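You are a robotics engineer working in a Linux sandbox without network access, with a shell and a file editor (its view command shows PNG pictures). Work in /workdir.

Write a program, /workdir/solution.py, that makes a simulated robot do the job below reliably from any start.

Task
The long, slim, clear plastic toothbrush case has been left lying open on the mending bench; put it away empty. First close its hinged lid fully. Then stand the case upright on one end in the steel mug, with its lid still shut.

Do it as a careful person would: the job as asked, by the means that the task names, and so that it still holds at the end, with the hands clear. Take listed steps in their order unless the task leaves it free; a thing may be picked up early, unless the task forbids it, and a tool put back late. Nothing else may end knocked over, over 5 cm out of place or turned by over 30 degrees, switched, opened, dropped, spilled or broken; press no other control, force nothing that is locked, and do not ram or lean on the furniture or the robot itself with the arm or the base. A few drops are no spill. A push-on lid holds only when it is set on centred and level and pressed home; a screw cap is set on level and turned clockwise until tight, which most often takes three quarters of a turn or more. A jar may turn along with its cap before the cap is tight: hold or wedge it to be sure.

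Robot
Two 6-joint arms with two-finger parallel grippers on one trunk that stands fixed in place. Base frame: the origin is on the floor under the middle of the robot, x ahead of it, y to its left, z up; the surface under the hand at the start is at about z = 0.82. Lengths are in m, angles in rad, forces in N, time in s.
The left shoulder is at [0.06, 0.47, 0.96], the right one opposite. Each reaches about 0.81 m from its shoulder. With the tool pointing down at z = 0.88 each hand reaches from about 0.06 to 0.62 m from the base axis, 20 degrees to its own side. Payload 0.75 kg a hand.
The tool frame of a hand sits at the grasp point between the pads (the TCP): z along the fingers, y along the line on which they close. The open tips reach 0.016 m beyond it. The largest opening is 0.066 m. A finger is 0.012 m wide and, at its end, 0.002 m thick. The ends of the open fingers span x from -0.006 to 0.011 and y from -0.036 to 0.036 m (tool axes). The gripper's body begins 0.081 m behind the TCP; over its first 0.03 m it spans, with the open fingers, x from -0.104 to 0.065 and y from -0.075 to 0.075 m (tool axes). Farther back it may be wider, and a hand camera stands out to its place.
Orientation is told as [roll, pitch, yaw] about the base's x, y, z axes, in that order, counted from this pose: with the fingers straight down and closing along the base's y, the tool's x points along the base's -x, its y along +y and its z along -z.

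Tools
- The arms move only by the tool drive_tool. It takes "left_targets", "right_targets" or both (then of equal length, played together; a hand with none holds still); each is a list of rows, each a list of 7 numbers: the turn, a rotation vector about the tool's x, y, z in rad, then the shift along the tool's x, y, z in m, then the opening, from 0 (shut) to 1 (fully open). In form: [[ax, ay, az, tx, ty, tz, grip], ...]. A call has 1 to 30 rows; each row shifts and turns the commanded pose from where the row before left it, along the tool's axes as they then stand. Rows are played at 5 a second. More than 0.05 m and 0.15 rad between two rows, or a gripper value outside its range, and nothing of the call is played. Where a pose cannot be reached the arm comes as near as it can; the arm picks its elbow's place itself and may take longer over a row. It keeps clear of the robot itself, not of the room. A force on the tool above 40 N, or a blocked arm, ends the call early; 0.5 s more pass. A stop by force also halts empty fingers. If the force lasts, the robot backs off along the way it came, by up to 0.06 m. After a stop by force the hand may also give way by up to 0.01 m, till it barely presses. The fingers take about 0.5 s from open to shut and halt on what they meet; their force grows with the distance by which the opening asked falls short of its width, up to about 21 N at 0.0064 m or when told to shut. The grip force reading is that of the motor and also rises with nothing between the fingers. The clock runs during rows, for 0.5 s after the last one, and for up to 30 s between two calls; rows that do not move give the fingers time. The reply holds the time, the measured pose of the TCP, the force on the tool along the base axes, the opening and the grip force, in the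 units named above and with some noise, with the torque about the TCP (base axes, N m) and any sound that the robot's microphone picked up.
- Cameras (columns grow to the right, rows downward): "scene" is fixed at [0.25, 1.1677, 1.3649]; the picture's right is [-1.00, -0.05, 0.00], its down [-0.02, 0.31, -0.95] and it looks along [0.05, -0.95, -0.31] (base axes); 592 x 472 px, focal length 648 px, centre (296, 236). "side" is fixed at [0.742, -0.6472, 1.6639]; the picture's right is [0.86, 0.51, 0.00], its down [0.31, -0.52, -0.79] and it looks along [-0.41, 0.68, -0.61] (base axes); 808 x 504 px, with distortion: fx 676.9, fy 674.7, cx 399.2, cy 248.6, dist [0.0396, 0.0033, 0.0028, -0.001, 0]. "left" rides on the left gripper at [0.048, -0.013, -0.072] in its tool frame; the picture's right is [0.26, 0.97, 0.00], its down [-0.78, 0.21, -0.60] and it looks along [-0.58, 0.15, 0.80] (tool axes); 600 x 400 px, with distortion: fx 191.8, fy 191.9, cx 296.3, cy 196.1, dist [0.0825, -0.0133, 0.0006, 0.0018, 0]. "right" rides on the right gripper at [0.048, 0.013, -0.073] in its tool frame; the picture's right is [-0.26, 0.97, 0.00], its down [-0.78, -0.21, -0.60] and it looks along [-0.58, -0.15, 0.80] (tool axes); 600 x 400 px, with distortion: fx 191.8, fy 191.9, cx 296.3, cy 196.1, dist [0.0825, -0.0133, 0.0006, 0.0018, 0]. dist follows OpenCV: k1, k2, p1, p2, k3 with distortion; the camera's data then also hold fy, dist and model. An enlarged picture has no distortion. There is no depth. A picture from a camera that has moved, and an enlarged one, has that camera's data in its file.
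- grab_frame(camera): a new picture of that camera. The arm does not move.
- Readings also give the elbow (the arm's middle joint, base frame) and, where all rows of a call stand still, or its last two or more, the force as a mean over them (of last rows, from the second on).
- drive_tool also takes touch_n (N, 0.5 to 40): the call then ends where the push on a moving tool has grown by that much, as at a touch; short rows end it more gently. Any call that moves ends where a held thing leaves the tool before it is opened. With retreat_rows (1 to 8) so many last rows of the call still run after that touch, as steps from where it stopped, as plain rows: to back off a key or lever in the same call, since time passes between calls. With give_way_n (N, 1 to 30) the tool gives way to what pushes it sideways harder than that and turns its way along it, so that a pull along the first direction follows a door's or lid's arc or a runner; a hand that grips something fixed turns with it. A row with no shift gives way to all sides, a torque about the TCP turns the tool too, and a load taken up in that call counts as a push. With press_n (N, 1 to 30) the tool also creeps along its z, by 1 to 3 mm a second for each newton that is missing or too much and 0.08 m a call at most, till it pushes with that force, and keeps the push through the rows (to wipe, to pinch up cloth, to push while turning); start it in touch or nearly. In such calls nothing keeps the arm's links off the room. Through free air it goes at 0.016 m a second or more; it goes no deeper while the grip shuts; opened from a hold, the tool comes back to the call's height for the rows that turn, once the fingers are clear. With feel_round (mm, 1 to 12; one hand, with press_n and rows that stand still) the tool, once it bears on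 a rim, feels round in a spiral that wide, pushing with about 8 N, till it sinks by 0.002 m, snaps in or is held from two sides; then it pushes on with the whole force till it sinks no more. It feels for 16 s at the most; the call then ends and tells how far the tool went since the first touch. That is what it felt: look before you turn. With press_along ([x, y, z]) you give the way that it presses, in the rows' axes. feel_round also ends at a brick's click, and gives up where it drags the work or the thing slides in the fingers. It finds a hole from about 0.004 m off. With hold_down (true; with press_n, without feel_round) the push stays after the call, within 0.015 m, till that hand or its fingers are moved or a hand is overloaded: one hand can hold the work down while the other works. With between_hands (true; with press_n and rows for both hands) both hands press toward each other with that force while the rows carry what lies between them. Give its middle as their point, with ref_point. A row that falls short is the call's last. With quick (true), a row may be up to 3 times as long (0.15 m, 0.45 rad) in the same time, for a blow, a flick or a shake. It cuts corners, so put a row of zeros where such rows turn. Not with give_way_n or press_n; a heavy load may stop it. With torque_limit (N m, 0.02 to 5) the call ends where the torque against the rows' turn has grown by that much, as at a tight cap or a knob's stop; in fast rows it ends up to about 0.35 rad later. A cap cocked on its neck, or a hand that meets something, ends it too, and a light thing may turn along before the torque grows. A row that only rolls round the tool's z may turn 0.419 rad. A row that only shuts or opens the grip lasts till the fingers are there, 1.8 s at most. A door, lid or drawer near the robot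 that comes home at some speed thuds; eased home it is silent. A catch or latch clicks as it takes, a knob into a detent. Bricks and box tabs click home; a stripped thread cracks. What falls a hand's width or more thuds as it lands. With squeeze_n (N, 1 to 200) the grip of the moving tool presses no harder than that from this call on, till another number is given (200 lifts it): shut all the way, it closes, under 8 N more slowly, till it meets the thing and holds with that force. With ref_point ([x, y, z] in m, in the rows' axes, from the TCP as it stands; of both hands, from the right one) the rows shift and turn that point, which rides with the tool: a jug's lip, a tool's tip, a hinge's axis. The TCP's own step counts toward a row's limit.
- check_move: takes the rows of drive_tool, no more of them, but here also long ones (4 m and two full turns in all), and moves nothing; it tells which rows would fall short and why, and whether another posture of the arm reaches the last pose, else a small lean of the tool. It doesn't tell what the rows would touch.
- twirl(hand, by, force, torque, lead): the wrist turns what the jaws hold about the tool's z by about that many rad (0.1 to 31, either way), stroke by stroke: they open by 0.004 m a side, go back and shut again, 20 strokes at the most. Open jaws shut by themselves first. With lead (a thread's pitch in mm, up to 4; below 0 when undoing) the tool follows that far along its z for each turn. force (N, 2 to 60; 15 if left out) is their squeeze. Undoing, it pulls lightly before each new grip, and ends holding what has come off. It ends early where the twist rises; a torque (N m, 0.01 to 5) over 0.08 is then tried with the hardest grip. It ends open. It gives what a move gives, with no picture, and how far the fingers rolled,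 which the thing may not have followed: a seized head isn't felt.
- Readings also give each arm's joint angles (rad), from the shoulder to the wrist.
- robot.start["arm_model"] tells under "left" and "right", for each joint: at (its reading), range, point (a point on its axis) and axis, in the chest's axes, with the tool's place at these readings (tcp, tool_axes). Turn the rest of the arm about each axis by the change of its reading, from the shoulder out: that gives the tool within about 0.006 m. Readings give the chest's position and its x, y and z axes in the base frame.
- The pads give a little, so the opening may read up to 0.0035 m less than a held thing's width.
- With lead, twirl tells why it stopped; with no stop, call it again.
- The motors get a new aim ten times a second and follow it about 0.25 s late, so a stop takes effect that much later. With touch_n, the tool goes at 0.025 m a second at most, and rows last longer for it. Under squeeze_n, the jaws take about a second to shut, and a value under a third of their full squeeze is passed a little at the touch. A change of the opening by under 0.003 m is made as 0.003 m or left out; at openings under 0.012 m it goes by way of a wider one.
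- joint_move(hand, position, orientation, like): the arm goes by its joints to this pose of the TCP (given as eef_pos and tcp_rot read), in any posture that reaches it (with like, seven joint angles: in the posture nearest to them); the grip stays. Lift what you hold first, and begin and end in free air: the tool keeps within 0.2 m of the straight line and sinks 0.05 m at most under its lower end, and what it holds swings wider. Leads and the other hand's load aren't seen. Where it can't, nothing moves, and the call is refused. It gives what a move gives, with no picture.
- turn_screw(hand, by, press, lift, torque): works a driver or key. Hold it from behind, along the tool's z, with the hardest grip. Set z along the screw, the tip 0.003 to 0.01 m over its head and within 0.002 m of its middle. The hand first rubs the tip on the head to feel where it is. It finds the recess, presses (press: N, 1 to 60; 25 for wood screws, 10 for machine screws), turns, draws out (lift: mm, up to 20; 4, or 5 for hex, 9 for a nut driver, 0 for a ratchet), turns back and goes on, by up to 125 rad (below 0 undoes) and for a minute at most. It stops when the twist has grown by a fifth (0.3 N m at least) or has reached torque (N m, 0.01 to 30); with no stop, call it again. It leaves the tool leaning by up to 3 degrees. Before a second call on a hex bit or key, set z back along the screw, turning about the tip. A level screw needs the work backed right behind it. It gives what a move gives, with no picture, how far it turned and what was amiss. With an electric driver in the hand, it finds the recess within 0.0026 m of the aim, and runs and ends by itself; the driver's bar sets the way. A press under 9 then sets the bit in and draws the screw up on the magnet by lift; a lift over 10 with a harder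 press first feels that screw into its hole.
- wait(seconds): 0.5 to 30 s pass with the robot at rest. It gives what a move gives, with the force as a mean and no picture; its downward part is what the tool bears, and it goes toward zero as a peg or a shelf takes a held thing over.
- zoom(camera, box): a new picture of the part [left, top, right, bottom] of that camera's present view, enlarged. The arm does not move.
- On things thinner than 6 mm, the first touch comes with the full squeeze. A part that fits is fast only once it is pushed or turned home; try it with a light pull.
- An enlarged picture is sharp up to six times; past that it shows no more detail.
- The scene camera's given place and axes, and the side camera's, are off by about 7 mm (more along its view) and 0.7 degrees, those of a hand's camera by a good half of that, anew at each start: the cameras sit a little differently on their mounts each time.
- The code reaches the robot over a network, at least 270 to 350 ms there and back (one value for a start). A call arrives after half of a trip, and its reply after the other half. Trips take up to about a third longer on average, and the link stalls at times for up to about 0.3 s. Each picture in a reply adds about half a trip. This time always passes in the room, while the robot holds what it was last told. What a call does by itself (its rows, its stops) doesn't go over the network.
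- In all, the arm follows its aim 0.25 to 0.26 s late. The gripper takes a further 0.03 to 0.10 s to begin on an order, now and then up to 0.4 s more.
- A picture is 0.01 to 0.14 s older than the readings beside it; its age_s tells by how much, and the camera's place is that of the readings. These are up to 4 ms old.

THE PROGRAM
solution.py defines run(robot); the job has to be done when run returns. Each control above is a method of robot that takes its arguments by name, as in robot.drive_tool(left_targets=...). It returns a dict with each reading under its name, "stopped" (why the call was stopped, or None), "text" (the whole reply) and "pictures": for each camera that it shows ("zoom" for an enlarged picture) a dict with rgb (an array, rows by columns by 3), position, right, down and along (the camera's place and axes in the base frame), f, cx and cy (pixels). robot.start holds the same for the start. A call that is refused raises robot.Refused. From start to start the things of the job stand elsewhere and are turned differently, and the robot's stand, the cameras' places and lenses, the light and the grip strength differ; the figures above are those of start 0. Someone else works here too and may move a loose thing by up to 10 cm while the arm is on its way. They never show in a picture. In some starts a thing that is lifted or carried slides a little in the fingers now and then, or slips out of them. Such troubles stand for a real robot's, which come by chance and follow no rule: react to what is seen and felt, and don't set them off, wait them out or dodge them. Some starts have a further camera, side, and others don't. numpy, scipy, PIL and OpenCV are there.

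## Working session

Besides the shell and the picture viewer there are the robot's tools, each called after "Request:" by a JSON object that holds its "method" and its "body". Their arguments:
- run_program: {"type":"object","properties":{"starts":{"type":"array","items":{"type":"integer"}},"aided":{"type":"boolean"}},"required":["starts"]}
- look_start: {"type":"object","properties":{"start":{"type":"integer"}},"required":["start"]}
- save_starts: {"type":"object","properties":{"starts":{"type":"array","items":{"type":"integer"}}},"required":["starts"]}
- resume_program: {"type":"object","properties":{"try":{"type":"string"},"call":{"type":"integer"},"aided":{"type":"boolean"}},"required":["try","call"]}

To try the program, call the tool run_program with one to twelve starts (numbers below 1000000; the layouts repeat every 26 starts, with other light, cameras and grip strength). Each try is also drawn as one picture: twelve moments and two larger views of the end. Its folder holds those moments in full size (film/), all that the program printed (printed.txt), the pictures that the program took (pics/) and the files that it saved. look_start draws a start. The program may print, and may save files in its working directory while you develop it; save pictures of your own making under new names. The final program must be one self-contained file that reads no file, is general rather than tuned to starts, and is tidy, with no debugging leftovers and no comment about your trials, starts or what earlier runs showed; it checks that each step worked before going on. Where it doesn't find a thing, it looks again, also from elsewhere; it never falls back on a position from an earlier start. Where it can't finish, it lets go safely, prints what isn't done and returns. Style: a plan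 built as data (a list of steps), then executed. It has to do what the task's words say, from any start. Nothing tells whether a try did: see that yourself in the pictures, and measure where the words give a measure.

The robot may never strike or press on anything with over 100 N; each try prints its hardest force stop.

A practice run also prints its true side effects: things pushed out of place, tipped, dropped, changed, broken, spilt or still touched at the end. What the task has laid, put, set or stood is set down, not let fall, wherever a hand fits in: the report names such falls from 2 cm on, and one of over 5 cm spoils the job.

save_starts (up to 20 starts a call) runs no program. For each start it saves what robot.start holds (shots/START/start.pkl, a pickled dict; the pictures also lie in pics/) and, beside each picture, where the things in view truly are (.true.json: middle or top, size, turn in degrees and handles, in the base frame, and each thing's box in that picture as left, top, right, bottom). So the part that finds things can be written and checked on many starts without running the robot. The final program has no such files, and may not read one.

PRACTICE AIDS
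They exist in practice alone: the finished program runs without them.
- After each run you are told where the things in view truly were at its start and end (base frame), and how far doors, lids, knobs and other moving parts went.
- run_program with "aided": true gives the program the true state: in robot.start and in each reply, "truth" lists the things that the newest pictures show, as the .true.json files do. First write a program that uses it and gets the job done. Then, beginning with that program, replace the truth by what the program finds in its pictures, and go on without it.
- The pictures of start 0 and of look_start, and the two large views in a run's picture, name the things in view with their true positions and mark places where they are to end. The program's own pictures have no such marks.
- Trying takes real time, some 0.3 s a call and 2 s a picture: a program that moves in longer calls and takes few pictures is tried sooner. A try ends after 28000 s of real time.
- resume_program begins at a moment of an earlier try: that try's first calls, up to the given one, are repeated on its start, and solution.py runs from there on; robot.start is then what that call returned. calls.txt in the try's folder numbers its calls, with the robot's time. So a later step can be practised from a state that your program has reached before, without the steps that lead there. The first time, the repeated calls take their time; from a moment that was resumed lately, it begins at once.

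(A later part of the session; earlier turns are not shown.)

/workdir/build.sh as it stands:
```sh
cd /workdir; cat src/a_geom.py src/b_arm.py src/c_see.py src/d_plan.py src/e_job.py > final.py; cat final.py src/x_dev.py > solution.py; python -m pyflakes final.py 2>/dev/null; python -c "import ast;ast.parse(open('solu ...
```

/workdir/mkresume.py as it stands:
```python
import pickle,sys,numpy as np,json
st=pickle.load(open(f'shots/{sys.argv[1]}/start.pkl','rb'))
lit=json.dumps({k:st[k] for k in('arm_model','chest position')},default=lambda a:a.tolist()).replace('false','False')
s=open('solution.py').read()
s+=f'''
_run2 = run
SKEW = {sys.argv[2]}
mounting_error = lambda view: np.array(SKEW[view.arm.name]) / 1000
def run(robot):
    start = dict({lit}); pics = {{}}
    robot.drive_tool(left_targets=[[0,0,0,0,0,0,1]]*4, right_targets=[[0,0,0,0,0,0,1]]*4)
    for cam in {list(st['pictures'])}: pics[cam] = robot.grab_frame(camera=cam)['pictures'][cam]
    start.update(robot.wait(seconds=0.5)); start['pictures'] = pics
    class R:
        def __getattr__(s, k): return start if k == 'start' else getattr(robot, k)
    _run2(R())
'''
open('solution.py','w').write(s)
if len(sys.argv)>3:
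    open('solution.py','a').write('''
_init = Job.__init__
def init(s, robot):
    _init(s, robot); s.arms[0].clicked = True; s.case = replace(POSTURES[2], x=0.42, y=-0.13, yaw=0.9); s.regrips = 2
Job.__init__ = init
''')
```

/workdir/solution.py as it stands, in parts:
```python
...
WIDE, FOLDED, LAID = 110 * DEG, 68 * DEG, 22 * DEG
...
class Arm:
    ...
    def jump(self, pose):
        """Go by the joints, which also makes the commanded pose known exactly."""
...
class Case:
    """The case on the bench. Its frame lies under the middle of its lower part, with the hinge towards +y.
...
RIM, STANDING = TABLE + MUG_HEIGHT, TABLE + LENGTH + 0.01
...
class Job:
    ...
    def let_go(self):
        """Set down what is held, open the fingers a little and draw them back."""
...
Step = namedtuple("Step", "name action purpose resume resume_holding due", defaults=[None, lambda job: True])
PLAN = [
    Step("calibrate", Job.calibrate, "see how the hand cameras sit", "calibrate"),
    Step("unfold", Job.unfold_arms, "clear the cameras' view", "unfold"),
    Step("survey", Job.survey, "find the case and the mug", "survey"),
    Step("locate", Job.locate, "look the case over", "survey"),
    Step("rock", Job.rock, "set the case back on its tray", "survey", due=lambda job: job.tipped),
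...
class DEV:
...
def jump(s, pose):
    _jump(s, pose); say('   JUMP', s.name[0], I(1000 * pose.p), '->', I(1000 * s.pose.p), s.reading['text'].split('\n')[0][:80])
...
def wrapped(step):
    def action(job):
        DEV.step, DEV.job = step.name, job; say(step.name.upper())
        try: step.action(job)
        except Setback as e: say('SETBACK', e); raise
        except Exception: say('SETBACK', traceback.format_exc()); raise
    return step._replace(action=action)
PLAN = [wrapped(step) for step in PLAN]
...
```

```bash
cd /workdir && sh build.sh && python mkresume.py 4591 "{'left':[-0.8,-0.8,0.8],'right':[1.5,-1.2,-3.8]}" && python - <<'E'
s=open('solution.py').read()
s=s.replace("    robot.drive_tool(left_targets=[[0,0,0,0,0,0,1]]*4, right_targets=[[0,0,0,0,0,0,1]]*4)\n","")
s+='''
def first(job):
    DEV.job = job
    for arm in job.arms:
        arm.skew = np.array(SKEW[arm.name]) / 1000; arm.grip = 0.0; arm.jump(arm.pose)
    job.arm = job.arms[0]; job.planner.rim = np.array([0.405, 0.305, RIM]); job.case = Case(0.425, 0.165, -2.7, WIDE)
    job.let_go()
PLAN[:2] = [wrapped(Step("first", first, "x", "survey"))]
'''
open('solution.py','w').write(s)
E
```

```text
(no output)
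```

Request:
{"method": "resume_program", "body": {"try": "029_start4591", "call": 26, "aided": true}}

```text
start 4591: the program ran to its end; ended at 257 s after 111 calls; force stops 0; side effects: none; picture: runs/034_start4591/film.png
truly, at the start (base frame, m): travel case lid middle [0.403, 0.077, 0.856], turned to 110.0 degrees (shut 0.0, open 110.0); toothbrush travel case middle [0.387, 0.106, 0.831], turned -151.0 degrees; steel mug middle [0.395, 0.326, 0.864], turned -66.0 degrees; ultrasonic start button middle [0.582, -0.47, 0.873], slid to -0.0 (shut 0.0, open 0.003); bobbin middle [0.575, 0.31, 0.826], turned 90.0 degrees; spare bobbin middle [0.572, 0.35, 0.826], turned 90.0 degrees; thread spool middle [0.575, 0.42, 0.845], turned 90.0 degrees; thread tension dial middle [0.689, 0.105, 1.058], turned to 90.0 degrees (shut 0.0, open 180.0); thread spool middle [0.575, 0.47, 0.845], turned 90.0 degrees; bobbin winder switch middle [0.642, 0.387, 0.872], slid to 0.0 (shut 0.0, open 0.014); denim patch middle [0.604, 0.177, 0.821], its own corners [[0.558, 0.239, 0.821], [0.563, 0.119, 0.822], [0.647, 0.116, 0.821], [0.642, 0.236, 0.821]], 100% lying open; water jug middle [0.613, -0.601, 0.885], turned -110.0 degrees; sewing start button middle [0.697, 0.098, 1.01], slid to -0.0 (shut 0.0, open 0.003); thimble middle [0.563, -0.32, 0.831], turned 90.0 degrees
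truly, at the end (base frame, m): travel case lid middle [0.405, 0.32, 0.921], turned to 0.0 degrees (shut 0.0, open 110.0); toothbrush travel case middle [0.41, 0.3, 0.921], turned 108.0 degrees; steel mug middle [0.395, 0.326, 0.864], turned -66.0 degrees; toothbrush middle [0.42, -0.184, 0.828], turned 90.0 degrees
truly, parts that move: travel case lid turns from 0 (shut) to 110 (open) degrees: 110 at the start, -0 to 110 on the way, 0 at the end; ultrasonic start button slides from 0 (shut) to 3 (open) mm: -0 at the start, -0 to -0 on the way, -0 at the end; thread tension dial turns from 0 (shut) to 180 (open) degrees: 90 at the start, 90 to 90 on the way, 90 at the end; bobbin winder switch slides from 0 (shut) to 14 (open) mm: 0 at the start, 0 to 0 on the way, 0 at the end; sewing start button slides from 0 (shut) to 3 (open) mm: -0 at the start, -0 to -0 on the way, -0 at the end; needle bar slides from 0 (shut) to 10 (open) mm: 0 at the start, 0 to 0 on the way, 0 at the end; winder chuck turns from 0 (shut) to 360 (open) degrees: 0 at the start, 0 to 0 on the way, 0 at the end; presser foot lever slides from 0 (shut) to 14 (open) mm: 0 at the start, 0 to 0 on the way, 0 at the end
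take: the case has slid in the fingers
Done: the case is shut and stands in the mug.
```

```bash
cd /workdir && sh build.sh && cp final.py solution.py && cp final.py old/final_v20.py && mkdir -p old/v20 && cp src/*.py old/v20/ && awk 'length>120' final.py; python unused.py; diff old/final_v19.py final.py; python -c "print([6006+105*k for k in range(26)], 6006%26)"
```

```text
unused arg gripping case
245c245
<     def line(self, *poses, step=0.02):
---
>     def line(self, *poses, step=0.02, spare=-0.02):
252c252
<         if not np.isfinite(self.kin.strain(legs, -0.02)):
---
>         if not np.isfinite(self.kin.strain(legs, spare)):
844c844
<         return (body[..., 2].min() > TABLE + 0.015 and body[..., 0].max() < BACK_LIMIT
---
>         return (body[..., 2].min() > TABLE + 0.015 and body[..., 0].max() < BACK_LIMIT + 0.04 * (1 - self.caution)
1056d1055
<             self.arm.grip = 0.0
1057a1057
>             self.arm.set_grip(0)
1091a1092
>         planned = self.case.middle
1098a1100,1102
>                 if norm(self.case.middle - planned) > 0.025 + 0.01 * self.doubts:
>                     self.doubts += 1
>                     raise Setback("the case has been moved")
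1136c1140
<             arm.line(backed(arm.target, 0.03), backed(arm.target, 0.05) + 0.02 * UP)
---
>             arm.line(backed(arm.target, 0.03), backed(arm.target, 0.05) + 0.02 * UP, spare=-0.04)
[6006, 6111, 6216, 6321, 6426, 6531, 6636, 6741, 6846, 6951, 7056, 7161, 7266, 7371, 7476, 7581, 7686, 7791, 7896, 8001, 8106, 8211, 8316, 8421, 8526, 8631] 0
```

Request:
{"method": "run_program", "body": {"starts": [6006,6111,6216,6321,6426,6531,6636,6741]}}

```text
start 6006: the program ran to its end; ended at 226 s after 122 calls; force stops 0; side effects: none; picture: runs/035_start6006/film.png
truly, at the start (base frame, m): travel case lid middle [0.355, 0.033, 0.856], turned to 110.0 degrees (shut 0.0, open 110.0); toothbrush travel case middle [0.387, 0.029, 0.831], turned 83.0 degrees; steel mug middle [0.432, 0.257, 0.864], turned 66.0 degrees; toothbrush middle [0.451, -0.3, 0.828], turned 90.0 degrees; stitch length dial middle [0.684, -0.125, 1.053], turned to 60.0 degrees (shut 0.0, open 180.0); thread tension dial middle [0.689, 0.155, 1.058], turned to 90.0 degrees (shut 0.0, open 180.0); notions tray middle [0.595, -0.13, 0.83], turned -90.0 degrees; striped hem sample middle [0.603, 0.027, 0.821], its own corners [[0.57, 0.097, 0.822], [0.561, -0.032, 0.822], [0.634, -0.043, 0.821], [0.643, 0.087, 0.821]], 100% lying open; sewing start button middle [0.697, 0.148, 1.01], slid to -0.0 (shut 0.0, open 0.003); denim patch middle [0.604, 0.227, 0.821], its own corners [[0.558, 0.289, 0.821], [0.563, 0.169, 0.822], [0.647, 0.166, 0.821], [0.642, 0.286, 0.821]], 100% lying open; bobbin middle [0.575, 0.36, 0.826], turned 90.0 degrees; sewing machine power switch middle [0.687, -0.118, 0.92], slid to 0.0 (shut 0.0, open 0.014); thimble middle [0.563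, -0.27, 0.831], turned 90.0 degrees
truly, at the end (base frame, m): travel case lid middle [0.427, 0.271, 0.921], turned to 0.0 degrees (shut 0.0, open 110.0); toothbrush travel case middle [0.446, 0.279, 0.921], turned -99.0 degrees; steel mug middle [0.432, 0.257, 0.864], turned 66.0 degrees; toothbrush middle [0.451, -0.3, 0.828], turned 90.0 degrees
truly, parts that move: travel case lid turns from 0 (shut) to 110 (open) degrees: 110 at the start, -0 to 110 on the way, 0 at the end; stitch length dial turns from 0 (shut) to 180 (open) degrees: 60 at the start, 60 to 60 on the way, 60 at the end; thread tension dial turns from 0 (shut) to 180 (open) degrees: 90 at the start, 90 to 90 on the way, 90 at the end; sewing start button slides from 0 (shut) to 3 (open) mm: -0 at the start, -0 to -0 on the way, -0 at the end; sewing machine power switch slides from 0 (shut) to 14 (open) mm: 0 at the start, 0 to 0 on the way, 0 at the end; needle bar slides from 0 (shut) to 10 (open) mm: 0 at the start, 0 to 0 on the way, 0 at the end; presser foot lever slides from 0 (shut) to 14 (open) mm: 0 at the start, 0 to 0 on the way, 0 at the end; bobbin winder switch slides from 0 (shut) to 14 (open) mm: 0 at the start, 0 to 0 on the way, 0 at the end
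fold: the case has been moved
Done: the case is shut and stands in the mug.

start 6111: the program ran to its end; ended at 177 s after 104 calls; force stops 0; side effects: none; picture: runs/035_start6111/film.png
truly, at the start (base frame, m): travel case lid middle [0.371, -0.033, 0.856], turned to 110.0 degrees (shut 0.0, open 110.0); toothbrush travel case middle [0.403, -0.027, 0.831], turned 100.0 degrees; steel mug middle [0.369, 0.304, 0.864], turned 29.0 degrees; toothbrush middle [0.308, -0.3, 0.828], turned 90.0 degrees; stitch length dial middle [0.684, -0.125, 1.053], turned to 60.0 degrees (shut 0.0, open 180.0); thread tension dial middle [0.689, 0.155, 1.058], turned to 90.0 degrees (shut 0.0, open 180.0); notions tray middle [0.595, -0.13, 0.83], turned -90.0 degrees; thimble middle [0.563, -0.27, 0.831], turned 90.0 degrees; sewing start button middle [0.697, 0.148, 1.01], slid to -0.0 (shut 0.0, open 0.003); denim patch middle [0.603, 0.227, 0.821], its own corners [[0.558, 0.289, 0.821], [0.563, 0.169, 0.822], [0.647, 0.166, 0.821], [0.642, 0.286, 0.821]], 100% lying open; striped hem sample middle [0.603, 0.027, 0.821], its own corners [[0.57, 0.097, 0.822], [0.561, -0.032, 0.822], [0.634, -0.043, 0.821], [0.643, 0.087, 0.821]], 100% lying open; brass button middle [0.59, -0.25, 0.824], turned 90.0 degrees
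truly, at the end (base frame, m): travel case lid middle [0.377, 0.305, 0.921], turned to 0.0 degrees (shut 0.0, open 110.0); toothbrush travel case middle [0.396, 0.312, 0.921], turned -144.0 degrees; steel mug middle [0.369, 0.304, 0.864], turned 29.0 degrees; toothbrush middle [0.308, -0.3, 0.828], turned 90.0 degrees
truly, parts that move: travel case lid turns from 0 (shut) to 110 (open) degrees: 110 at the start, -0 to 110 on the way, 0 at the end; stitch length dial turns from 0 (shut) to 180 (open) degrees: 60 at the start, 60 to 60 on the way, 60 at the end; thread tension dial turns from 0 (shut) to 180 (open) degrees: 90 at the start, 90 to 90 on the way, 90 at the end; sewing start button slides from 0 (shut) to 3 (open) mm: -0 at the start, -0 to -0 on the way, -0 at the end; sewing machine power switch slides from 0 (shut) to 14 (open) mm: 0 at the start, 0 to 0 on the way, 0 at the end; ultrasonic start button slides from 0 (shut) to 3 (open) mm: -0 at the start, -0 to -0 on the way, -0 at the end; needle bar slides from 0 (shut) to 10 (open) mm: 0 at the start, 0 to 0 on the way, 0 at the end; presser foot lever slides from 0 (shut) to 14 (open) mm: 0 at the start, 0 to 0 on the way, 0 at the end
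Done: the case is shut and stands in the mug.

start 6216: the program ran to its end; ended at 322 s after 176 calls; force stops 0; side effects: none; picture: runs/035_start6216/film.png
truly, at the start (base frame, m): travel case lid middle [0.468, -0.079, 0.856], turned to 110.0 degrees (shut 0.0, open 110.0); toothbrush travel case middle [0.444, -0.057, 0.831], turned -132.0 degrees; steel mug middle [0.374, 0.212, 0.864], turned -120.0 degrees; toothbrush middle [0.42, -0.263, 0.828], turned 90.0 degrees; stitch length dial middle [0.684, -0.125, 1.053], turned to 60.0 degrees (shut 0.0, open 180.0); thread tension dial middle [0.689, 0.155, 1.058], turned to 90.0 degrees (shut 0.0, open 180.0); notions tray middle [0.595, -0.13, 0.83], turned -90.0 degrees; thimble middle [0.563, -0.27, 0.831], turned 90.0 degrees; sewing start button middle [0.697, 0.148, 1.01], slid to -0.0 (shut 0.0, open 0.003); striped hem sample middle [0.603, 0.027, 0.821], its own corners [[0.57, 0.097, 0.822], [0.561, -0.032, 0.822], [0.634, -0.043, 0.821], [0.643, 0.087, 0.821]], 100% lying open; brass button middle [0.59, -0.25, 0.824], turned 90.0 degrees
truly, at the end (base frame, m): travel case lid middle [0.35, 0.182, 0.921], turned to 0.0 degrees (shut 0.0, open 110.0); toothbrush travel case middle [0.365, 0.196, 0.921], turned 58.0 degrees; steel mug middle [0.374, 0.212, 0.864], turned -120.0 degrees; toothbrush middle [0.42, -0.263, 0.828], turned 90.0 degrees
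truly, parts that move: travel case lid turns from 0 (shut) to 110 (open) degrees: 110 at the start, -0 to 110 on the way, 0 at the end; stitch length dial turns from 0 (shut) to 180 (open) degrees: 60 at the start, 60 to 60 on the way, 60 at the end; thread tension dial turns from 0 (shut) to 180 (open) degrees: 90 at the start, 90 to 90 on the way, 90 at the end; sewing start button slides from 0 (shut) to 3 (open) mm: -0 at the start, -0 to -0 on the way, -0 at the end; ultrasonic start button slides from 0 (shut) to 3 (open) mm: -0 at the start, -0 to -0 on the way, -0 at the end; needle bar slides from 0 (shut) to 10 (open) mm: 0 at the start, 0 to 0 on the way, 0 at the end; presser foot lever slides from 0 (shut) to 14 (open) mm: 0 at the start, 0 to 0 on the way, 0 at the end; sewing hand wheel turns from 0 (shut) to 360 (open) degrees: -0 at the start, -0 to -0 on the way, -0 at the end
erect: stopped in row 4 (right hand): the held thing left the tool; the commanded pose is now the measured one
check: the case is not in the mug
erect: the hand cannot stand the case in the mug in this grip
check: the case is not in the mug
Done: the case is shut and stands in the mug.

start 6321: the program ran to its end; ended at 215 s after 114 calls; force stops 0; side effects: none; picture: runs/035_start6321/film.png
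truly, at the start (base frame, m): travel case lid middle [0.401, 0.04, 0.856], turned to 110.0 degrees (shut 0.0, open 110.0); toothbrush travel case middle [0.411, 0.009, 0.831], turned 18.0 degrees; steel mug middle [0.433, 0.329, 0.864], turned 24.0 degrees; toothbrush middle [0.42, -0.246, 0.828], turned 90.0 degrees; bobbin middle [0.575, 0.26, 0.826], turned 90.0 degrees; spare bobbin middle [0.572, 0.3, 0.826], turned 90.0 degrees; thread spool middle [0.575, 0.37, 0.845], turned 90.0 degrees; denim patch middle [0.604, 0.127, 0.821], its own corners [[0.558, 0.189, 0.821], [0.563, 0.069, 0.822], [0.647, 0.066, 0.821], [0.642, 0.186, 0.821]], 100% lying open; thread tension dial middle [0.689, 0.055, 1.058], turned to 90.0 degrees (shut 0.0, open 180.0); striped hem sample middle [0.603, -0.073, 0.821], its own corners [[0.57, -0.003, 0.822], [0.561, -0.132, 0.822], [0.634, -0.143, 0.821], [0.643, -0.013, 0.821]], 100% lying open; bobbin winder switch middle [0.642, 0.337, 0.872], slid to 0.0 (shut 0.0, open 0.014); sewing start button middle [0.697, 0.048, 1.01], slid to -0.0 (shut 0.0, open 0.003); thread spool middle [0.575, 0.42, 0.845], turned 90.0 degrees; stitch length dial middle [0.684, -0.225, 1.053], turned to 60.0 degrees (shut 0.0, open 180.0); notions tray middle [0.595, -0.23, 0.83], turned -90.0 degrees
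truly, at the end (base frame, m): travel case lid middle [0.444, 0.331, 0.921], turned to -0.0 degrees (shut 0.0, open 110.0); toothbrush travel case middle [0.461, 0.343, 0.921], turned 16.0 degrees; steel mug middle [0.433, 0.328, 0.864], turned 24.0 degrees; toothbrush middle [0.42, -0.246, 0.828], turned 90.0 degrees
truly, parts that move: travel case lid turns from 0 (shut) to 110 (open) degrees: 110 at the start, -0 to 110 on the way, -0 at the end; thread tension dial turns from 0 (shut) to 180 (open) degrees: 90 at the start, 90 to 90 on the way, 90 at the end; bobbin winder switch slides from 0 (shut) to 14 (open) mm: 0 at the start, 0 to 0 on the way, 0 at the end; sewing start button slides from 0 (shut) to 3 (open) mm: -0 at the start, -0 to -0 on the way, -0 at the end; stitch length dial turns from 0 (shut) to 180 (open) degrees: 60 at the start, 60 to 60 on the way, 60 at the end; needle bar slides from 0 (shut) to 10 (open) mm: 0 at the start, 0 to 0 on the way, 0 at the end; presser foot lever slides from 0 (shut) to 14 (open) mm: 0 at the start, 0 to 0 on the way, 0 at the end; sewing machine power switch slides from 0 (shut) to 14 (open) mm: 0 at the start, 0 to 0 on the way, 0 at the end
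fold: the case is not where it was
Done: the case is shut and stands in the mug.

start 6426: the program ran to its end; ended at 167 s after 101 calls; force stops 0; side effects: none; picture: runs/035_start6426/film.png
truly, at the start (base frame, m): travel case lid middle [0.324, -0.076, 0.856], turned to 110.0 degrees (shut 0.0, open 110.0); toothbrush travel case middle [0.356, -0.085, 0.831], turned 75.0 degrees; steel mug middle [0.337, 0.238, 0.864], turned -82.0 degrees; toothbrush middle [0.42, -0.235, 0.828], turned 90.0 degrees; stitch length dial middle [0.684, -0.225, 1.053], turned to 60.0 degrees (shut 0.0, open 180.0); thread tension dial middle [0.689, 0.055, 1.058], turned to 90.0 degrees (shut 0.0, open 180.0); notions tray middle [0.595, -0.23, 0.83], turned -90.0 degrees; denim patch middle [0.604, 0.127, 0.821], its own corners [[0.558, 0.189, 0.821], [0.563, 0.069, 0.822], [0.647, 0.066, 0.821], [0.642, 0.186, 0.821]], 100% lying open; sewing start button middle [0.697, 0.048, 1.01], slid to -0.0 (shut 0.0, open 0.003); bobbin middle [0.575, 0.26, 0.826], turned 90.0 degrees; sewing machine power switch middle [0.687, -0.218, 0.92], slid to 0.0 (shut 0.0, open 0.014); striped hem sample middle [0.603, -0.073, 0.821], its own corners [[0.57, -0.003, 0.822], [0.561, -0.132, 0.822], [0.634, -0.143, 0.821], [0.643, -0.013, 0.821]], 100% lying open; thimble middle [0.563, -0.37, 0.831], turned 90.0 degrees
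truly, at the end (base frame, m): travel case lid middle [0.326, 0.212, 0.921], turned to 0.0 degrees (shut 0.0, open 110.0); toothbrush travel case middle [0.346, 0.214, 0.921], turned 83.0 degrees; steel mug middle [0.337, 0.238, 0.864], turned -82.0 degrees; toothbrush middle [0.42, -0.235, 0.828], turned 90.0 degrees
truly, parts that move: travel case lid turns from 0 (shut) to 110 (open) degrees: 110 at the start, -0 to 110 on the way, 0 at the end; stitch length dial turns from 0 (shut) to 180 (open) degrees: 60 at the start, 60 to 60 on the way, 60 at the end; thread tension dial turns from 0 (shut) to 180 (open) degrees: 90 at the start, 90 to 90 on the way, 90 at the end; sewing start button slides from 0 (shut) to 3 (open) mm: -0 at the start, -0 to -0 on the way, -0 at the end; sewing machine power switch slides from 0 (shut) to 14 (open) mm: 0 at the start, 0 to 0 on the way, 0 at the end; needle bar slides from 0 (shut) to 10 (open) mm: 0 at the start, 0 to 0 on the way, 0 at the end; presser foot lever slides from 0 (shut) to 14 (open) mm: 0 at the start, 0 to 0 on the way, 0 at the end; winder chuck turns from 0 (shut) to 360 (open) degrees: 0 at the start, 0 to 0 on the way, 0 at the end
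Done: the case is shut and stands in the mug.

start 6531: the program ran to its end; ended at 245 s after 142 calls; force stops 0; side effects: none; picture: runs/035_start6531/film.png
truly, at the start (base frame, m): travel case lid middle [0.417, 0.031, 0.856], turned to 110.0 degrees (shut 0.0, open 110.0); toothbrush travel case middle [0.426, 0.063, 0.831], turned 165.0 degrees; steel mug middle [0.469, 0.193, 0.864], turned -66.0 degrees; toothbrush middle [0.42, -0.234, 0.828], turned 90.0 degrees; stitch length dial middle [0.684, -0.175, 1.053], turned to 60.0 degrees (shut 0.0, open 180.0); thread tension dial middle [0.689, 0.105, 1.058], turned to 90.0 degrees (shut 0.0, open 180.0); bobbin middle [0.575, 0.31, 0.826], turned 90.0 degrees; spare bobbin middle [0.572, 0.35, 0.826], turned 90.0 degrees; striped hem sample middle [0.603, -0.023, 0.821], its own corners [[0.57, 0.047, 0.822], [0.561, -0.082, 0.822], [0.634, -0.093, 0.821], [0.643, 0.037, 0.821]], 100% lying open; notions tray middle [0.595, -0.18, 0.83], turned -90.0 degrees; denim patch middle [0.604, 0.177, 0.821], its own corners [[0.558, 0.239, 0.821], [0.563, 0.119, 0.822], [0.647, 0.116, 0.821], [0.642, 0.236, 0.821]], 100% lying open; sewing start button middle [0.697, 0.098, 1.01], slid to -0.0 (shut 0.0, open 0.003)
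truly, at the end (base frame, m): travel case lid middle [0.465, 0.169, 0.921], turned to 0.0 degrees (shut 0.0, open 110.0); toothbrush travel case middle [0.485, 0.169, 0.921], turned 92.0 degrees; steel mug middle [0.469, 0.193, 0.864], turned -67.0 degrees; toothbrush middle [0.42, -0.234, 0.828], turned 90.0 degrees
truly, parts that move: travel case lid turns from 0 (shut) to 110 (open) degrees: 110 at the start, -0 to 110 on the way, 0 at the end; stitch length dial turns from 0 (shut) to 180 (open) degrees: 60 at the start, 60 to 60 on the way, 60 at the end; thread tension dial turns from 0 (shut) to 180 (open) degrees: 90 at the start, 90 to 90 on the way, 90 at the end; sewing start button slides from 0 (shut) to 3 (open) mm: -0 at the start, -0 to -0 on the way, -0 at the end; needle bar slides from 0 (shut) to 10 (open) mm: 0 at the start, 0 to 0 on the way, 0 at the end; presser foot lever slides from 0 (shut) to 14 (open) mm: 0 at the start, 0 to 0 on the way, 0 at the end; bobbin winder switch slides from 0 (shut) to 14 (open) mm: 0 at the start, 0 to 0 on the way, 0 at the end; sewing machine power switch slides from 0 (shut) to 14 (open) mm: 0 at the start, 0 to 0 on the way, 0 at the end
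take: the case is not where it was
Done: the case is shut and stands in the mug.

start 6636: the program ran to its end; ended at 250 s after 127 calls; force stops 0; side effects: none; picture: runs/035_start6636/film.png
truly, at the start (base frame, m): travel case lid middle [0.445, -0.046, 0.856], turned to 110.0 degrees (shut 0.0, open 110.0); toothbrush travel case middle [0.438, -0.078, 0.831], turned -13.0 degrees; steel mug middle [0.475, 0.122, 0.864], turned 144.0 degrees; toothbrush middle [0.42, -0.386, 0.828], turned 90.0 degrees; stitch length dial middle [0.684, -0.175, 1.053], turned to 60.0 degrees (shut 0.0, open 180.0); notions tray middle [0.595, -0.18, 0.83], turned -90.0 degrees; thimble middle [0.563, -0.32, 0.831], turned 90.0 degrees; brass button middle [0.59, -0.3, 0.824], turned 90.0 degrees; thread tension dial middle [0.689, 0.105, 1.058], turned to 90.0 degrees (shut 0.0, open 180.0); sewing machine power switch middle [0.687, -0.168, 0.92], slid to 0.0 (shut 0.0, open 0.014); sewing start button middle [0.697, 0.098, 1.01], slid to -0.0 (shut 0.0, open 0.003); striped hem sample middle [0.603, -0.023, 0.821], its own corners [[0.57, 0.047, 0.822], [0.561, -0.082, 0.822], [0.634, -0.093, 0.821], [0.643, 0.037, 0.821]], 100% lying open; coat button middle [0.63, -0.275, 0.822], turned 90.0 degrees; denim patch middle [0.604, 0.177, 0.821], its own corners [[0.558, 0.239, 0.821], [0.563, 0.119, 0.822], [0.647, 0.116, 0.821], [0.642, 0.236, 0.821]], 100% lying open
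truly, at the end (base frame, m): travel case lid middle [0.448, 0.129, 0.921], turned to -0.0 degrees (shut 0.0, open 110.0); toothbrush travel case middle [0.466, 0.139, 0.921], turned 163.0 degrees; steel mug middle [0.475, 0.122, 0.864], turned 144.0 degrees; toothbrush middle [0.42, -0.386, 0.828], turned 90.0 degrees
truly, parts that move: travel case lid turns from 0 (shut) to 110 (open) degrees: 110 at the start, -0 to 110 on the way, -0 at the end; stitch length dial turns from 0 (shut) to 180 (open) degrees: 60 at the start, 60 to 60 on the way, 60 at the end; thread tension dial turns from 0 (shut) to 180 (open) degrees: 90 at the start, 90 to 90 on the way, 90 at the end; sewing machine power switch slides from 0 (shut) to 14 (open) mm: 0 at the start, 0 to 0 on the way, 0 at the end; sewing start button slides from 0 (shut) to 3 (open) mm: -0 at the start, -0 to -0 on the way, -0 at the end; needle bar slides from 0 (shut) to 10 (open) mm: 0 at the start, 0 to 0 on the way, 0 at the end; presser foot lever slides from 0 (shut) to 14 (open) mm: 0 at the start, 0 to 0 on the way, 0 at the end; sewing hand wheel turns from 0 (shut) to 360 (open) degrees: -0 at the start, -0 to -0 on the way, -0 at the end
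fold: the case has been moved
sweep: the case has been moved
Done: the case is shut and stands in the mug.

start 6741: the program ran to its end; ended at 204 s after 126 calls; force stops 0; side effects: none; picture: runs/035_start6741/film.png
truly, at the start (base frame, m): travel case lid middle [0.445, 0.045, 0.856], turned to 110.0 degrees (shut 0.0, open 110.0); toothbrush travel case middle [0.424, 0.07, 0.831], turned -139.0 degrees; steel mug middle [0.486, 0.32, 0.864], turned -54.0 degrees; toothbrush middle [0.42, -0.215, 0.828], turned 90.0 degrees; thread tension dial middle [0.689, 0.155, 1.058], turned to 90.0 degrees (shut 0.0, open 180.0); denim patch middle [0.604, 0.227, 0.821], its own corners [[0.558, 0.289, 0.821], [0.563, 0.169, 0.822], [0.647, 0.166, 0.821], [0.642, 0.286, 0.821]], 100% lying open; sewing start button middle [0.697, 0.148, 1.01], slid to -0.0 (shut 0.0, open 0.003); spare bobbin middle [0.572, 0.4, 0.826], turned 90.0 degrees; stitch length dial middle [0.684, -0.125, 1.053], turned to 60.0 degrees (shut 0.0, open 180.0); thread spool middle [0.575, 0.47, 0.845], turned 90.0 degrees; notions tray middle [0.595, -0.13, 0.83], turned -90.0 degrees; striped hem sample middle [0.603, 0.027, 0.821], its own corners [[0.57, 0.097, 0.822], [0.561, -0.032, 0.822], [0.634, -0.043, 0.821], [0.643, 0.087, 0.821]], 100% lying open; bobbin winder switch middle [0.642, 0.437, 0.872], slid to 0.0 (shut 0.0, open 0.014); needle bar middle [0.726, 0.142, 0.959], slid to 0.0 (shut 0.0, open 0.01); presser foot lever middle [0.754, 0.188, 0.983], slid to 0.0 (shut 0.0, open 0.014); sewing machine power switch middle [0.687, -0.118, 0.92], slid to 0.0 (shut 0.0, open 0.014)
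truly, at the end (base frame, m): travel case lid middle [0.488, 0.293, 0.921], turned to 0.0 degrees (shut 0.0, open 110.0); toothbrush travel case middle [0.506, 0.303, 0.921], turned -21.0 degrees; steel mug middle [0.486, 0.32, 0.864], turned -54.0 degrees; toothbrush middle [0.42, -0.215, 0.828], turned 90.0 degrees
truly, parts that move: travel case lid turns from 0 (shut) to 110 (open) degrees: 110 at the start, -0 to 110 on the way, 0 at the end; thread tension dial turns from 0 (shut) to 180 (open) degrees: 90 at the start, 90 to 90 on the way, 90 at the end; sewing start button slides from 0 (shut) to 3 (open) mm: -0 at the start, -0 to -0 on the way, -0 at the end; stitch length dial turns from 0 (shut) to 180 (open) degrees: 60 at the start, 60 to 60 on the way, 60 at the end; bobbin winder switch slides from 0 (shut) to 14 (open) mm: 0 at the start, 0 to 0 on the way, 0 at the end; needle bar slides from 0 (shut) to 10 (open) mm: 0 at the start, 0 to 0 on the way, 0 at the end; presser foot lever slides from 0 (shut) to 14 (open) mm: 0 at the start, 0 to 0 on the way, 0 at the end; sewing machine power switch slides from 0 (shut) to 14 (open) mm: 0 at the start, 0 to 0 on the way, 0 at the end
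take: the case is not where it was
take: the case is not where it was
Done: the case is shut and stands in the mug.
```

Request:
{"method": "run_program", "body": {"starts": [6846,6951,7056,7161,7266,7371,7476,7581]}}

```text
start 6846: the program ran to its end; ended at 206 s after 116 calls; force stops 0; side effects: none; picture: runs/036_start6846/film.png
truly, at the start (base frame, m): travel case lid middle [0.417, -0.33, 0.856], turned to 110.0 degrees (shut 0.0, open 110.0); toothbrush travel case middle [0.439, -0.306, 0.831], turned 138.0 degrees; steel mug middle [0.464, 0.059, 0.864], turned 169.0 degrees
truly, at the end (base frame, m): travel case lid middle [0.439, 0.049, 0.921], turned to 0.0 degrees (shut 0.0, open 110.0); toothbrush travel case middle [0.442, 0.069, 0.921], turned -45.0 degrees; steel mug middle [0.464, 0.059, 0.864], turned 169.0 degrees
truly, parts that move: travel case lid turns from 0 (shut) to 110 (open) degrees: 110 at the start, -0 to 110 on the way, 0 at the end; ultrasonic start button slides from 0 (shut) to 3 (open) mm: -0 at the start, -0 to -0 on the way, -0 at the end; stitch length dial turns from 0 (shut) to 180 (open) degrees: 60 at the start, 60 to 60 on the way, 60 at the end; thread tension dial turns from 0 (shut) to 180 (open) degrees: 90 at the start, 90 to 90 on the way, 90 at the end; needle bar slides from 0 (shut) to 10 (open) mm: 0 at the start, 0 to 0 on the way, 0 at the end; bobbin winder switch slides from 0 (shut) to 14 (open) mm: 0 at the start, 0 to 0 on the way, 0 at the end; winder chuck turns from 0 (shut) to 360 (open) degrees: 0 at the start, 0 to 0 on the way, 0 at the end
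fold: the case has been moved
Done: the case is shut and stands in the mug.

start 6951: the program ran to its end; ended at 305 s after 177 calls; force stops 0; side effects: none; picture: runs/036_start6951/film.png
truly, at the start (base frame, m): travel case lid middle [0.423, -0.196, 0.856], turned to 110.0 degrees (shut 0.0, open 110.0); toothbrush travel case middle [0.434, -0.227, 0.831], turned 20.0 degrees; steel mug middle [0.479, 0.157, 0.864], turned -17.0 degrees; thread spool middle [0.575, 0.47, 0.845], turned 90.0 degrees; thread spool middle [0.575, 0.52, 0.845], turned 90.0 degrees; toothbrush middle [0.42, -0.42, 0.828], turned 90.0 degrees; spare bobbin middle [0.572, 0.4, 0.826], turned 90.0 degrees; bobbin winder switch middle [0.642, 0.437, 0.872], slid to 0.0 (shut 0.0, open 0.014); bobbin middle [0.575, 0.36, 0.826], turned 90.0 degrees; cloth-wrapped button blank middle [0.585, 0.582, 0.828], turned 90.0 degrees; cloth-wrapped button blank middle [0.585, 0.618, 0.828], turned 90.0 degrees; thimble middle [0.563, -0.27, 0.831], turned 90.0 degrees; cloth-wrapped button blank middle [0.62, 0.582, 0.828], turned 90.0 degrees; blanks tray middle [0.62, 0.6, 0.827], turned 0.0 degrees; bobbin winder middle [0.675, 0.43, 0.858], turned -90.0 degrees; stitch length dial middle [0.684, -0.125, 1.053], turned to 60.0 degrees (shut 0.0, open 180.0)
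truly, at the end (base frame, m): travel case lid middle [0.5, 0.161, 0.921], turned to 0.0 degrees (shut 0.0, open 110.0); toothbrush travel case middle [0.507, 0.142, 0.921], turned 14.0 degrees; steel mug middle [0.48, 0.157, 0.864], turned -16.0 degrees; toothbrush middle [0.42, -0.42, 0.828], turned 90.0 degrees
truly, parts that move: travel case lid turns from 0 (shut) to 110 (open) degrees: 110 at the start, -0 to 110 on the way, 0 at the end; bobbin winder switch slides from 0 (shut) to 14 (open) mm: 0 at the start, 0 to 0 on the way, 0 at the end; stitch length dial turns from 0 (shut) to 180 (open) degrees: 60 at the start, 60 to 60 on the way, 60 at the end; ultrasonic start button slides from 0 (shut) to 3 (open) mm: -0 at the start, -0 to -0 on the way, -0 at the end; winder chuck turns from 0 (shut) to 360 (open) degrees: 0 at the start, 0 to 0 on the way, 0 at the end; sewing machine power switch slides from 0 (shut) to 14 (open) mm: 0 at the start, 0 to 0 on the way, 0 at the end; sewing hand wheel turns from 0 (shut) to 360 (open) degrees: -0 at the start, -0 to -0 on the way, -0 at the end; sewing start button slides from 0 (shut) to 3 (open) mm: -0 at the start, -0 to -0 on the way, -0 at the end
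take: the case is not where it was
take: the case is not where it was
take: stopped in row 4 (left hand): the held thing left the tool; the commanded pose is now the measured one
Done: the case is shut and stands in the mug.

start 7056: the program ran to its end; ended at 251 s after 141 calls; force stops 0; side effects: none; picture: runs/036_start7056/film.png
truly, at the start (base frame, m): travel case lid middle [0.432, -0.174, 0.856], turned to 110.0 degrees (shut 0.0, open 110.0); toothbrush travel case middle [0.461, -0.158, 0.831], turned 119.0 degrees; steel mug middle [0.37, 0.028, 0.864], turned 52.0 degrees; thread tension dial middle [0.689, 0.055, 1.058], turned to 90.0 degrees (shut 0.0, open 180.0); stitch length dial middle [0.684, -0.225, 1.053], turned to 60.0 degrees (shut 0.0, open 180.0); sewing start button middle [0.697, 0.048, 1.01], slid to -0.0 (shut 0.0, open 0.003); denim patch middle [0.603, 0.127, 0.821], its own corners [[0.558, 0.189, 0.821], [0.563, 0.069, 0.822], [0.647, 0.066, 0.821], [0.642, 0.186, 0.821]], 100% lying open; striped hem sample middle [0.603, -0.073, 0.821], its own corners [[0.57, -0.003, 0.822], [0.561, -0.132, 0.822], [0.634, -0.143, 0.821], [0.643, -0.013, 0.821]], 100% lying open; notions tray middle [0.595, -0.23, 0.83], turned -90.0 degrees; thimble middle [0.563, -0.37, 0.831], turned 90.0 degrees; bobbin middle [0.575, 0.26, 0.826], turned 90.0 degrees; toothbrush middle [0.42, -0.52, 0.828], turned 90.0 degrees
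truly, at the end (base frame, m): travel case lid middle [0.372, 0.044, 0.921], turned to -0.0 degrees (shut 0.0, open 110.0); toothbrush travel case middle [0.392, 0.049, 0.921], turned 72.0 degrees; steel mug middle [0.37, 0.028, 0.864], turned 52.0 degrees; toothbrush middle [0.42, -0.52, 0.828], turned 90.0 degrees
truly, parts that move: travel case lid turns from 0 (shut) to 110 (open) degrees: 110 at the start, -0 to 110 on the way, -0 at the end; thread tension dial turns from 0 (shut) to 180 (open) degrees: 90 at the start, 90 to 90 on the way, 90 at the end; stitch length dial turns from 0 (shut) to 180 (open) degrees: 60 at the start, 60 to 60 on the way, 60 at the end; sewing start button slides from 0 (shut) to 3 (open) mm: -0 at the start, -0 to -0 on the way, -0 at the end; needle bar slides from 0 (shut) to 10 (open) mm: 0 at the start, 0 to 0 on the way, 0 at the end; sewing hand wheel turns from 0 (shut) to 360 (open) degrees: -0 at the start, -0 to -0 on the way, -0 at the end; ultrasonic start button slides from 0 (shut) to 3 (open) mm: -0 at the start, -0 to -0 on the way, -0 at the end; sewing machine power switch slides from 0 (shut) to 14 (open) mm: 0 at the start, 0 to 0 on the way, 0 at the end
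erect: the hand cannot stand the case in the mug in this grip
check: the case is not in the mug
Done: the case is shut and stands in the mug.

start 7161: the program ran to its end; ended at 242 s after 148 calls; force stops 0; side effects: none; picture: runs/036_start7161/film.png
truly, at the start (base frame, m): travel case lid middle [0.36, -0.266, 0.856], turned to 110.0 degrees (shut 0.0, open 110.0); toothbrush travel case middle [0.392, -0.259, 0.831], turned 103.0 degrees; steel mug middle [0.356, 0.066, 0.864], turned -85.0 degrees; thread spool middle [0.575, 0.47, 0.845], turned 90.0 degrees; thread spool middle [0.575, 0.42, 0.845], turned 90.0 degrees; toothbrush middle [0.42, -0.492, 0.828], turned 90.0 degrees; cloth-wrapped button blank middle [0.585, 0.532, 0.828], turned 90.0 degrees; spare bobbin middle [0.572, 0.35, 0.826], turned 90.0 degrees; cloth-wrapped button blank middle [0.585, 0.568, 0.828], turned 90.0 degrees
truly, at the end (base frame, m): travel case lid middle [0.344, 0.039, 0.921], turned to 0.0 degrees (shut 0.0, open 110.0); toothbrush travel case middle [0.363, 0.047, 0.921], turned -68.0 degrees; steel mug middle [0.356, 0.066, 0.864], turned -85.0 degrees; toothbrush middle [0.42, -0.492, 0.828], turned 90.0 degrees
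truly, parts that move: travel case lid turns from 0 (shut) to 110 (open) degrees: 110 at the start, -0 to 110 on the way, 0 at the end; sewing machine power switch slides from 0 (shut) to 14 (open) mm: 0 at the start, 0 to 0 on the way, 0 at the end; stitch length dial turns from 0 (shut) to 180 (open) degrees: 60 at the start, 60 to 60 on the way, 60 at the end; ultrasonic start button slides from 0 (shut) to 3 (open) mm: -0 at the start, -0 to -0 on the way, -0 at the end; sewing hand wheel turns from 0 (shut) to 360 (open) degrees: -0 at the start, -0 to -0 on the way, -0 at the end; thread tension dial turns from 0 (shut) to 180 (open) degrees: 90 at the start, 90 to 90 on the way, 90 at the end; sewing start button slides from 0 (shut) to 3 (open) mm: -0 at the start, -0 to -0 on the way, -0 at the end; needle bar slides from 0 (shut) to 10 (open) mm: 0 at the start, 0 to 0 on the way, 0 at the end
take: the case has slid in the fingers
take: the case has slid in the fingers
Done: the case is shut and stands in the mug.

start 7266: the program ran to its end; ended at 211 s after 119 calls; force stops 0; side effects: none; picture: runs/036_start7266/film.png
truly, at the start (base frame, m): travel case lid middle [0.411, 0.058, 0.856], turned to 110.0 degrees (shut 0.0, open 110.0); toothbrush travel case middle [0.435, 0.08, 0.831], turned 132.0 degrees; steel mug middle [0.404, 0.247, 0.864], turned 32.0 degrees; toothbrush middle [0.42, -0.224, 0.828], turned 90.0 degrees; stitch length dial middle [0.684, -0.125, 1.053], turned to 60.0 degrees (shut 0.0, open 180.0); thread tension dial middle [0.689, 0.155, 1.058], turned to 90.0 degrees (shut 0.0, open 180.0); bobbin middle [0.575, 0.36, 0.826], turned 90.0 degrees; notions tray middle [0.595, -0.13,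 0.83], turned -90.0 degrees; spare bobbin middle [0.572, 0.4, 0.826], turned 90.0 degrees; striped hem sample middle [0.603, 0.027, 0.821], its own corners [[0.57, 0.097, 0.822], [0.561, -0.032, 0.822], [0.634, -0.043, 0.821], [0.643, 0.087, 0.821]], 100% lying open; sewing start button middle [0.697, 0.148, 1.01], slid to -0.0 (shut 0.0, open 0.003); thread spool middle [0.575, 0.47, 0.845], turned 90.0 degrees; denim patch middle [0.604, 0.227, 0.821], its own corners [[0.558, 0.289, 0.821], [0.563, 0.169, 0.822], [0.647, 0.166, 0.821], [0.642, 0.286, 0.821]], 100% lying open; thimble middle [0.563, -0.27, 0.831], turned 90.0 degrees; sewing machine power switch middle [0.687, -0.118, 0.92], slid to 0.0 (shut 0.0, open 0.014); bobbin winder switch middle [0.642, 0.437, 0.872], slid to 0.0 (shut 0.0, open 0.014)
truly, at the end (base frame, m): travel case lid middle [0.411, 0.254, 0.921], turned to 0.0 degrees (shut 0.0, open 110.0); toothbrush travel case middle [0.43, 0.26, 0.921], turned 108.0 degrees; steel mug middle [0.404, 0.247, 0.864], turned 32.0 degrees; toothbrush middle [0.42, -0.224, 0.828], turned 90.0 degrees
truly, parts that move: travel case lid turns from 0 (shut) to 110 (open) degrees: 110 at the start, -0 to 110 on the way, 0 at the end; stitch length dial turns from 0 (shut) to 180 (open) degrees: 60 at the start, 60 to 60 on the way, 60 at the end; thread tension dial turns from 0 (shut) to 180 (open) degrees: 90 at the start, 90 to 90 on the way, 90 at the end; sewing start button slides from 0 (shut) to 3 (open) mm: -0 at the start, -0 to -0 on the way, -0 at the end; sewing machine power switch slides from 0 (shut) to 14 (open) mm: 0 at the start, 0 to 0 on the way, 0 at the end; bobbin winder switch slides from 0 (shut) to 14 (open) mm: 0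 at the start, 0 to 0 on the way, 0 at the end; needle bar slides from 0 (shut) to 10 (open) mm: 0 at the start, 0 to 0 on the way, 0 at the end; winder chuck turns from 0 (shut) to 360 (open) degrees: 0 at the start, 0 to 0 on the way, 0 at the end
fold: the case has been moved
Done: the case is shut and stands in the mug.

start 7371: the program ran to its end; ended at 160 s after 100 calls; force stops 0; side effects: none; picture: runs/036_start7371/film.png
truly, at the start (base frame, m): travel case lid middle [0.414, -0.221, 0.856], turned to 110.0 degrees (shut 0.0, open 110.0); toothbrush travel case middle [0.382, -0.216, 0.831], turned -99.0 degrees; steel mug middle [0.491, -0.016, 0.864], turned 30.0 degrees; toothbrush middle [0.42, -0.571, 0.828], turned 90.0 degrees; thimble middle [0.563, -0.37, 0.831], turned 90.0 degrees; stitch length dial middle [0.684, -0.225, 1.053], turned to 60.0 degrees (shut 0.0, open 180.0); ultrasonic start button middle [0.582, -0.52, 0.873], slid to -0.0 (shut 0.0, open 0.003); thread spool middle [0.575, 0.42, 0.845], turned 90.0 degrees; thread spool middle [0.575, 0.37, 0.845], turned 90.0 degrees; brass button middle [0.59, -0.35, 0.824], turned 90.0 degrees; cloth-wrapped button blank middle [0.585, 0.482, 0.828], turned 90.0 degrees; cloth-wrapped button blank middle [0.585, 0.518, 0.828], turned 90.0 degrees; press ram middle [0.655, 0.64, 0.95], slid to -0.0 (shut 0.0, open 0.058); notions tray middle [0.595, -0.23, 0.83], turned -90.0 degrees; coat button middle [0.63, -0.325, 0.822], turned 90.0 degrees
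truly, at the end (base frame, m): travel case lid middle [0.501, -0.007, 0.921], turned to 0.0 degrees (shut 0.0, open 110.0); toothbrush travel case middle [0.52, -0.001, 0.921], turned -140.0 degrees; steel mug middle [0.491, -0.016, 0.864], turned 30.0 degrees
truly, parts that move: travel case lid turns from 0 (shut) to 110 (open) degrees: 110 at the start, -0 to 110 on the way, 0 at the end; stitch length dial turns from 0 (shut) to 180 (open) degrees: 60 at the start, 60 to 60 on the way, 60 at the end; ultrasonic start button slides from 0 (shut) to 3 (open) mm: -0 at the start, -0 to -0 on the way, -0 at the end; press ram slides from 0 (shut) to 58 (open) mm: -0 at the start, -0 to -0 on the way, -0 at the end; sewing hand wheel turns from 0 (shut) to 360 (open) degrees: -0 at the start, -0 to -0 on the way, -0 at the end; thread tension dial turns from 0 (shut) to 180 (open) degrees: 90 at the start, 90 to 90 on the way, 90 at the end; sewing machine power switch slides from 0 (shut) to 14 (open) mm: 0 at the start, 0 to 0 on the way, 0 at the end; needle bar slides from 0 (shut) to 10 (open) mm: 0 at the start, 0 to 0 on the way, 0 at the end
Done: the case is shut and stands in the mug.

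start 7476: the program ran to its end; ended at 161 s after 98 calls; force stops 0; side effects: none; picture: runs/036_start7476/film.png
truly, at the start (base frame, m): travel case lid middle [0.378, -0.116, 0.856], turned to 110.0 degrees (shut 0.0, open 110.0); toothbrush travel case middle [0.404, -0.137, 0.831], turned 51.0 degrees; steel mug middle [0.348, 0.123, 0.864], turned -93.0 degrees; stitch length dial middle [0.684, -0.125, 1.053], turned to 60.0 degrees (shut 0.0, open 180.0); thimble middle [0.563, -0.27, 0.831], turned 90.0 degrees; toothbrush middle [0.42, -0.437, 0.828], turned 90.0 degrees; thread tension dial middle [0.689, 0.155, 1.058], turned to 90.0 degrees (shut 0.0, open 180.0); notions tray middle [0.595, -0.13, 0.83], turned -90.0 degrees; striped hem sample middle [0.603, 0.027, 0.821], its own corners [[0.57, 0.097, 0.822], [0.561, -0.032, 0.822], [0.634, -0.043, 0.821], [0.643, 0.087, 0.821]], 100% lying open; brass button middle [0.59, -0.25, 0.824], turned 90.0 degrees; sewing start button middle [0.697, 0.148, 1.01], slid to -0.0 (shut 0.0, open 0.003); sewing machine power switch middle [0.688, -0.118, 0.92], slid to 0.0 (shut 0.0, open 0.014); coat button middle [0.63, -0.225, 0.822], turned 90.0 degrees; ultrasonic start button middle [0.582, -0.42, 0.873], slid to -0.0 (shut 0.0, open 0.003)
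truly, at the end (base frame, m): travel case lid middle [0.334, 0.095, 0.921], turned to 0.0 degrees (shut 0.0, open 110.0); toothbrush travel case middle [0.351, 0.107, 0.921], turned -107.0 degrees; steel mug middle [0.348, 0.123, 0.864], turned -93.0 degrees; toothbrush middle [0.42, -0.437, 0.828], turned 90.0 degrees
truly, parts that move: travel case lid turns from 0 (shut) to 110 (open) degrees: 110 at the start, -0 to 110 on the way, 0 at the end; stitch length dial turns from 0 (shut) to 180 (open) degrees: 60 at the start, 60 to 60 on the way, 60 at the end; thread tension dial turns from 0 (shut) to 180 (open) degrees: 90 at the start, 90 to 90 on the way, 90 at the end; sewing start button slides from 0 (shut) to 3 (open) mm: -0 at the start, -0 to -0 on the way, -0 at the end; sewing machine power switch slides from 0 (shut) to 14 (open) mm: 0 at the start, 0 to 0 on the way, 0 at the end; ultrasonic start button slides from 0 (shut) to 3 (open) mm: -0 at the start, -0 to -0 on the way, -0 at the end; sewing hand wheel turns from 0 (shut) to 360 (open) degrees: -0 at the start, -0 to -0 on the way, -0 at the end; needle bar slides from 0 (shut) to 10 (open) mm: 0 at the start, 0 to 0 on the way, 0 at the end
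Done: the case is shut and stands in the mug.

start 7581: the program ran to its end; ended at 223 s after 117 calls; force stops 0; side effects: none; picture: runs/036_start7581/film.png
truly, at the start (base frame, m): travel case lid middle [0.403, 0.077, 0.856], turned to 110.0 degrees (shut 0.0, open 110.0); toothbrush travel case middle [0.387, 0.106, 0.831], turned -151.0 degrees; steel mug middle [0.395, 0.326, 0.864], turned -66.0 degrees; ultrasonic start button middle [0.582, -0.47, 0.873], slid to -0.0 (shut 0.0, open 0.003); bobbin middle [0.575, 0.31, 0.826], turned 90.0 degrees; spare bobbin middle [0.572, 0.35, 0.826], turned 90.0 degrees; thread spool middle [0.575, 0.42, 0.845], turned 90.0 degrees; thread spool middle [0.575, 0.47, 0.845], turned 90.0 degrees; bobbin winder switch middle [0.642, 0.387, 0.872], slid to 0.0 (shut 0.0, open 0.014); thread tension dial middle [0.689, 0.105, 1.058], turned to 90.0 degrees (shut 0.0, open 180.0); water jug middle [0.613, -0.601, 0.885], turned -110.0 degrees; denim patch middle [0.604, 0.177, 0.821], its own corners [[0.558, 0.239, 0.821], [0.563, 0.119, 0.822], [0.647, 0.116, 0.821], [0.642, 0.236, 0.821]], 100% lying open; thimble middle [0.563, -0.32, 0.831], turned 90.0 degrees
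truly, at the end (base frame, m): travel case lid middle [0.406, 0.319, 0.921], turned to 0.0 degrees (shut 0.0, open 110.0); toothbrush travel case middle [0.41, 0.299, 0.921], turned 12.0 degrees; steel mug middle [0.395, 0.326, 0.864], turned -66.0 degrees; toothbrush middle [0.42, -0.184, 0.828], turned 90.0 degrees
truly, parts that move: travel case lid turns from 0 (shut) to 110 (open) degrees: 110 at the start, -0 to 110 on the way, 0 at the end; ultrasonic start button slides from 0 (shut) to 3 (open) mm: -0 at the start, -0 to -0 on the way, -0 at the end; bobbin winder switch slides from 0 (shut) to 14 (open) mm: 0 at the start, 0 to 0 on the way, 0 at the end; thread tension dial turns from 0 (shut) to 180 (open) degrees: 90 at the start, 90 to 90 on the way, 90 at the end; needle bar slides from 0 (shut) to 10 (open) mm: 0 at the start, 0 to 0 on the way, 0 at the end; presser foot lever slides from 0 (shut) to 14 (open) mm: 0 at the start, 0 to 0 on the way, 0 at the end; stitch length dial turns from 0 (shut) to 180 (open) degrees: 60 at the start, 60 to 60 on the way, 60 at the end; sewing start button slides from 0 (shut) to 3 (open) mm: -0 at the start, -0 to -0 on the way, -0 at the end
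fold: the case is not where it was
Done: the case is shut and stands in the mug.
```

```bash
cd /workdir && cmp solution.py old/final_v20.py && echo "clean v20 in place"
```

```text
clean v20 in place
```

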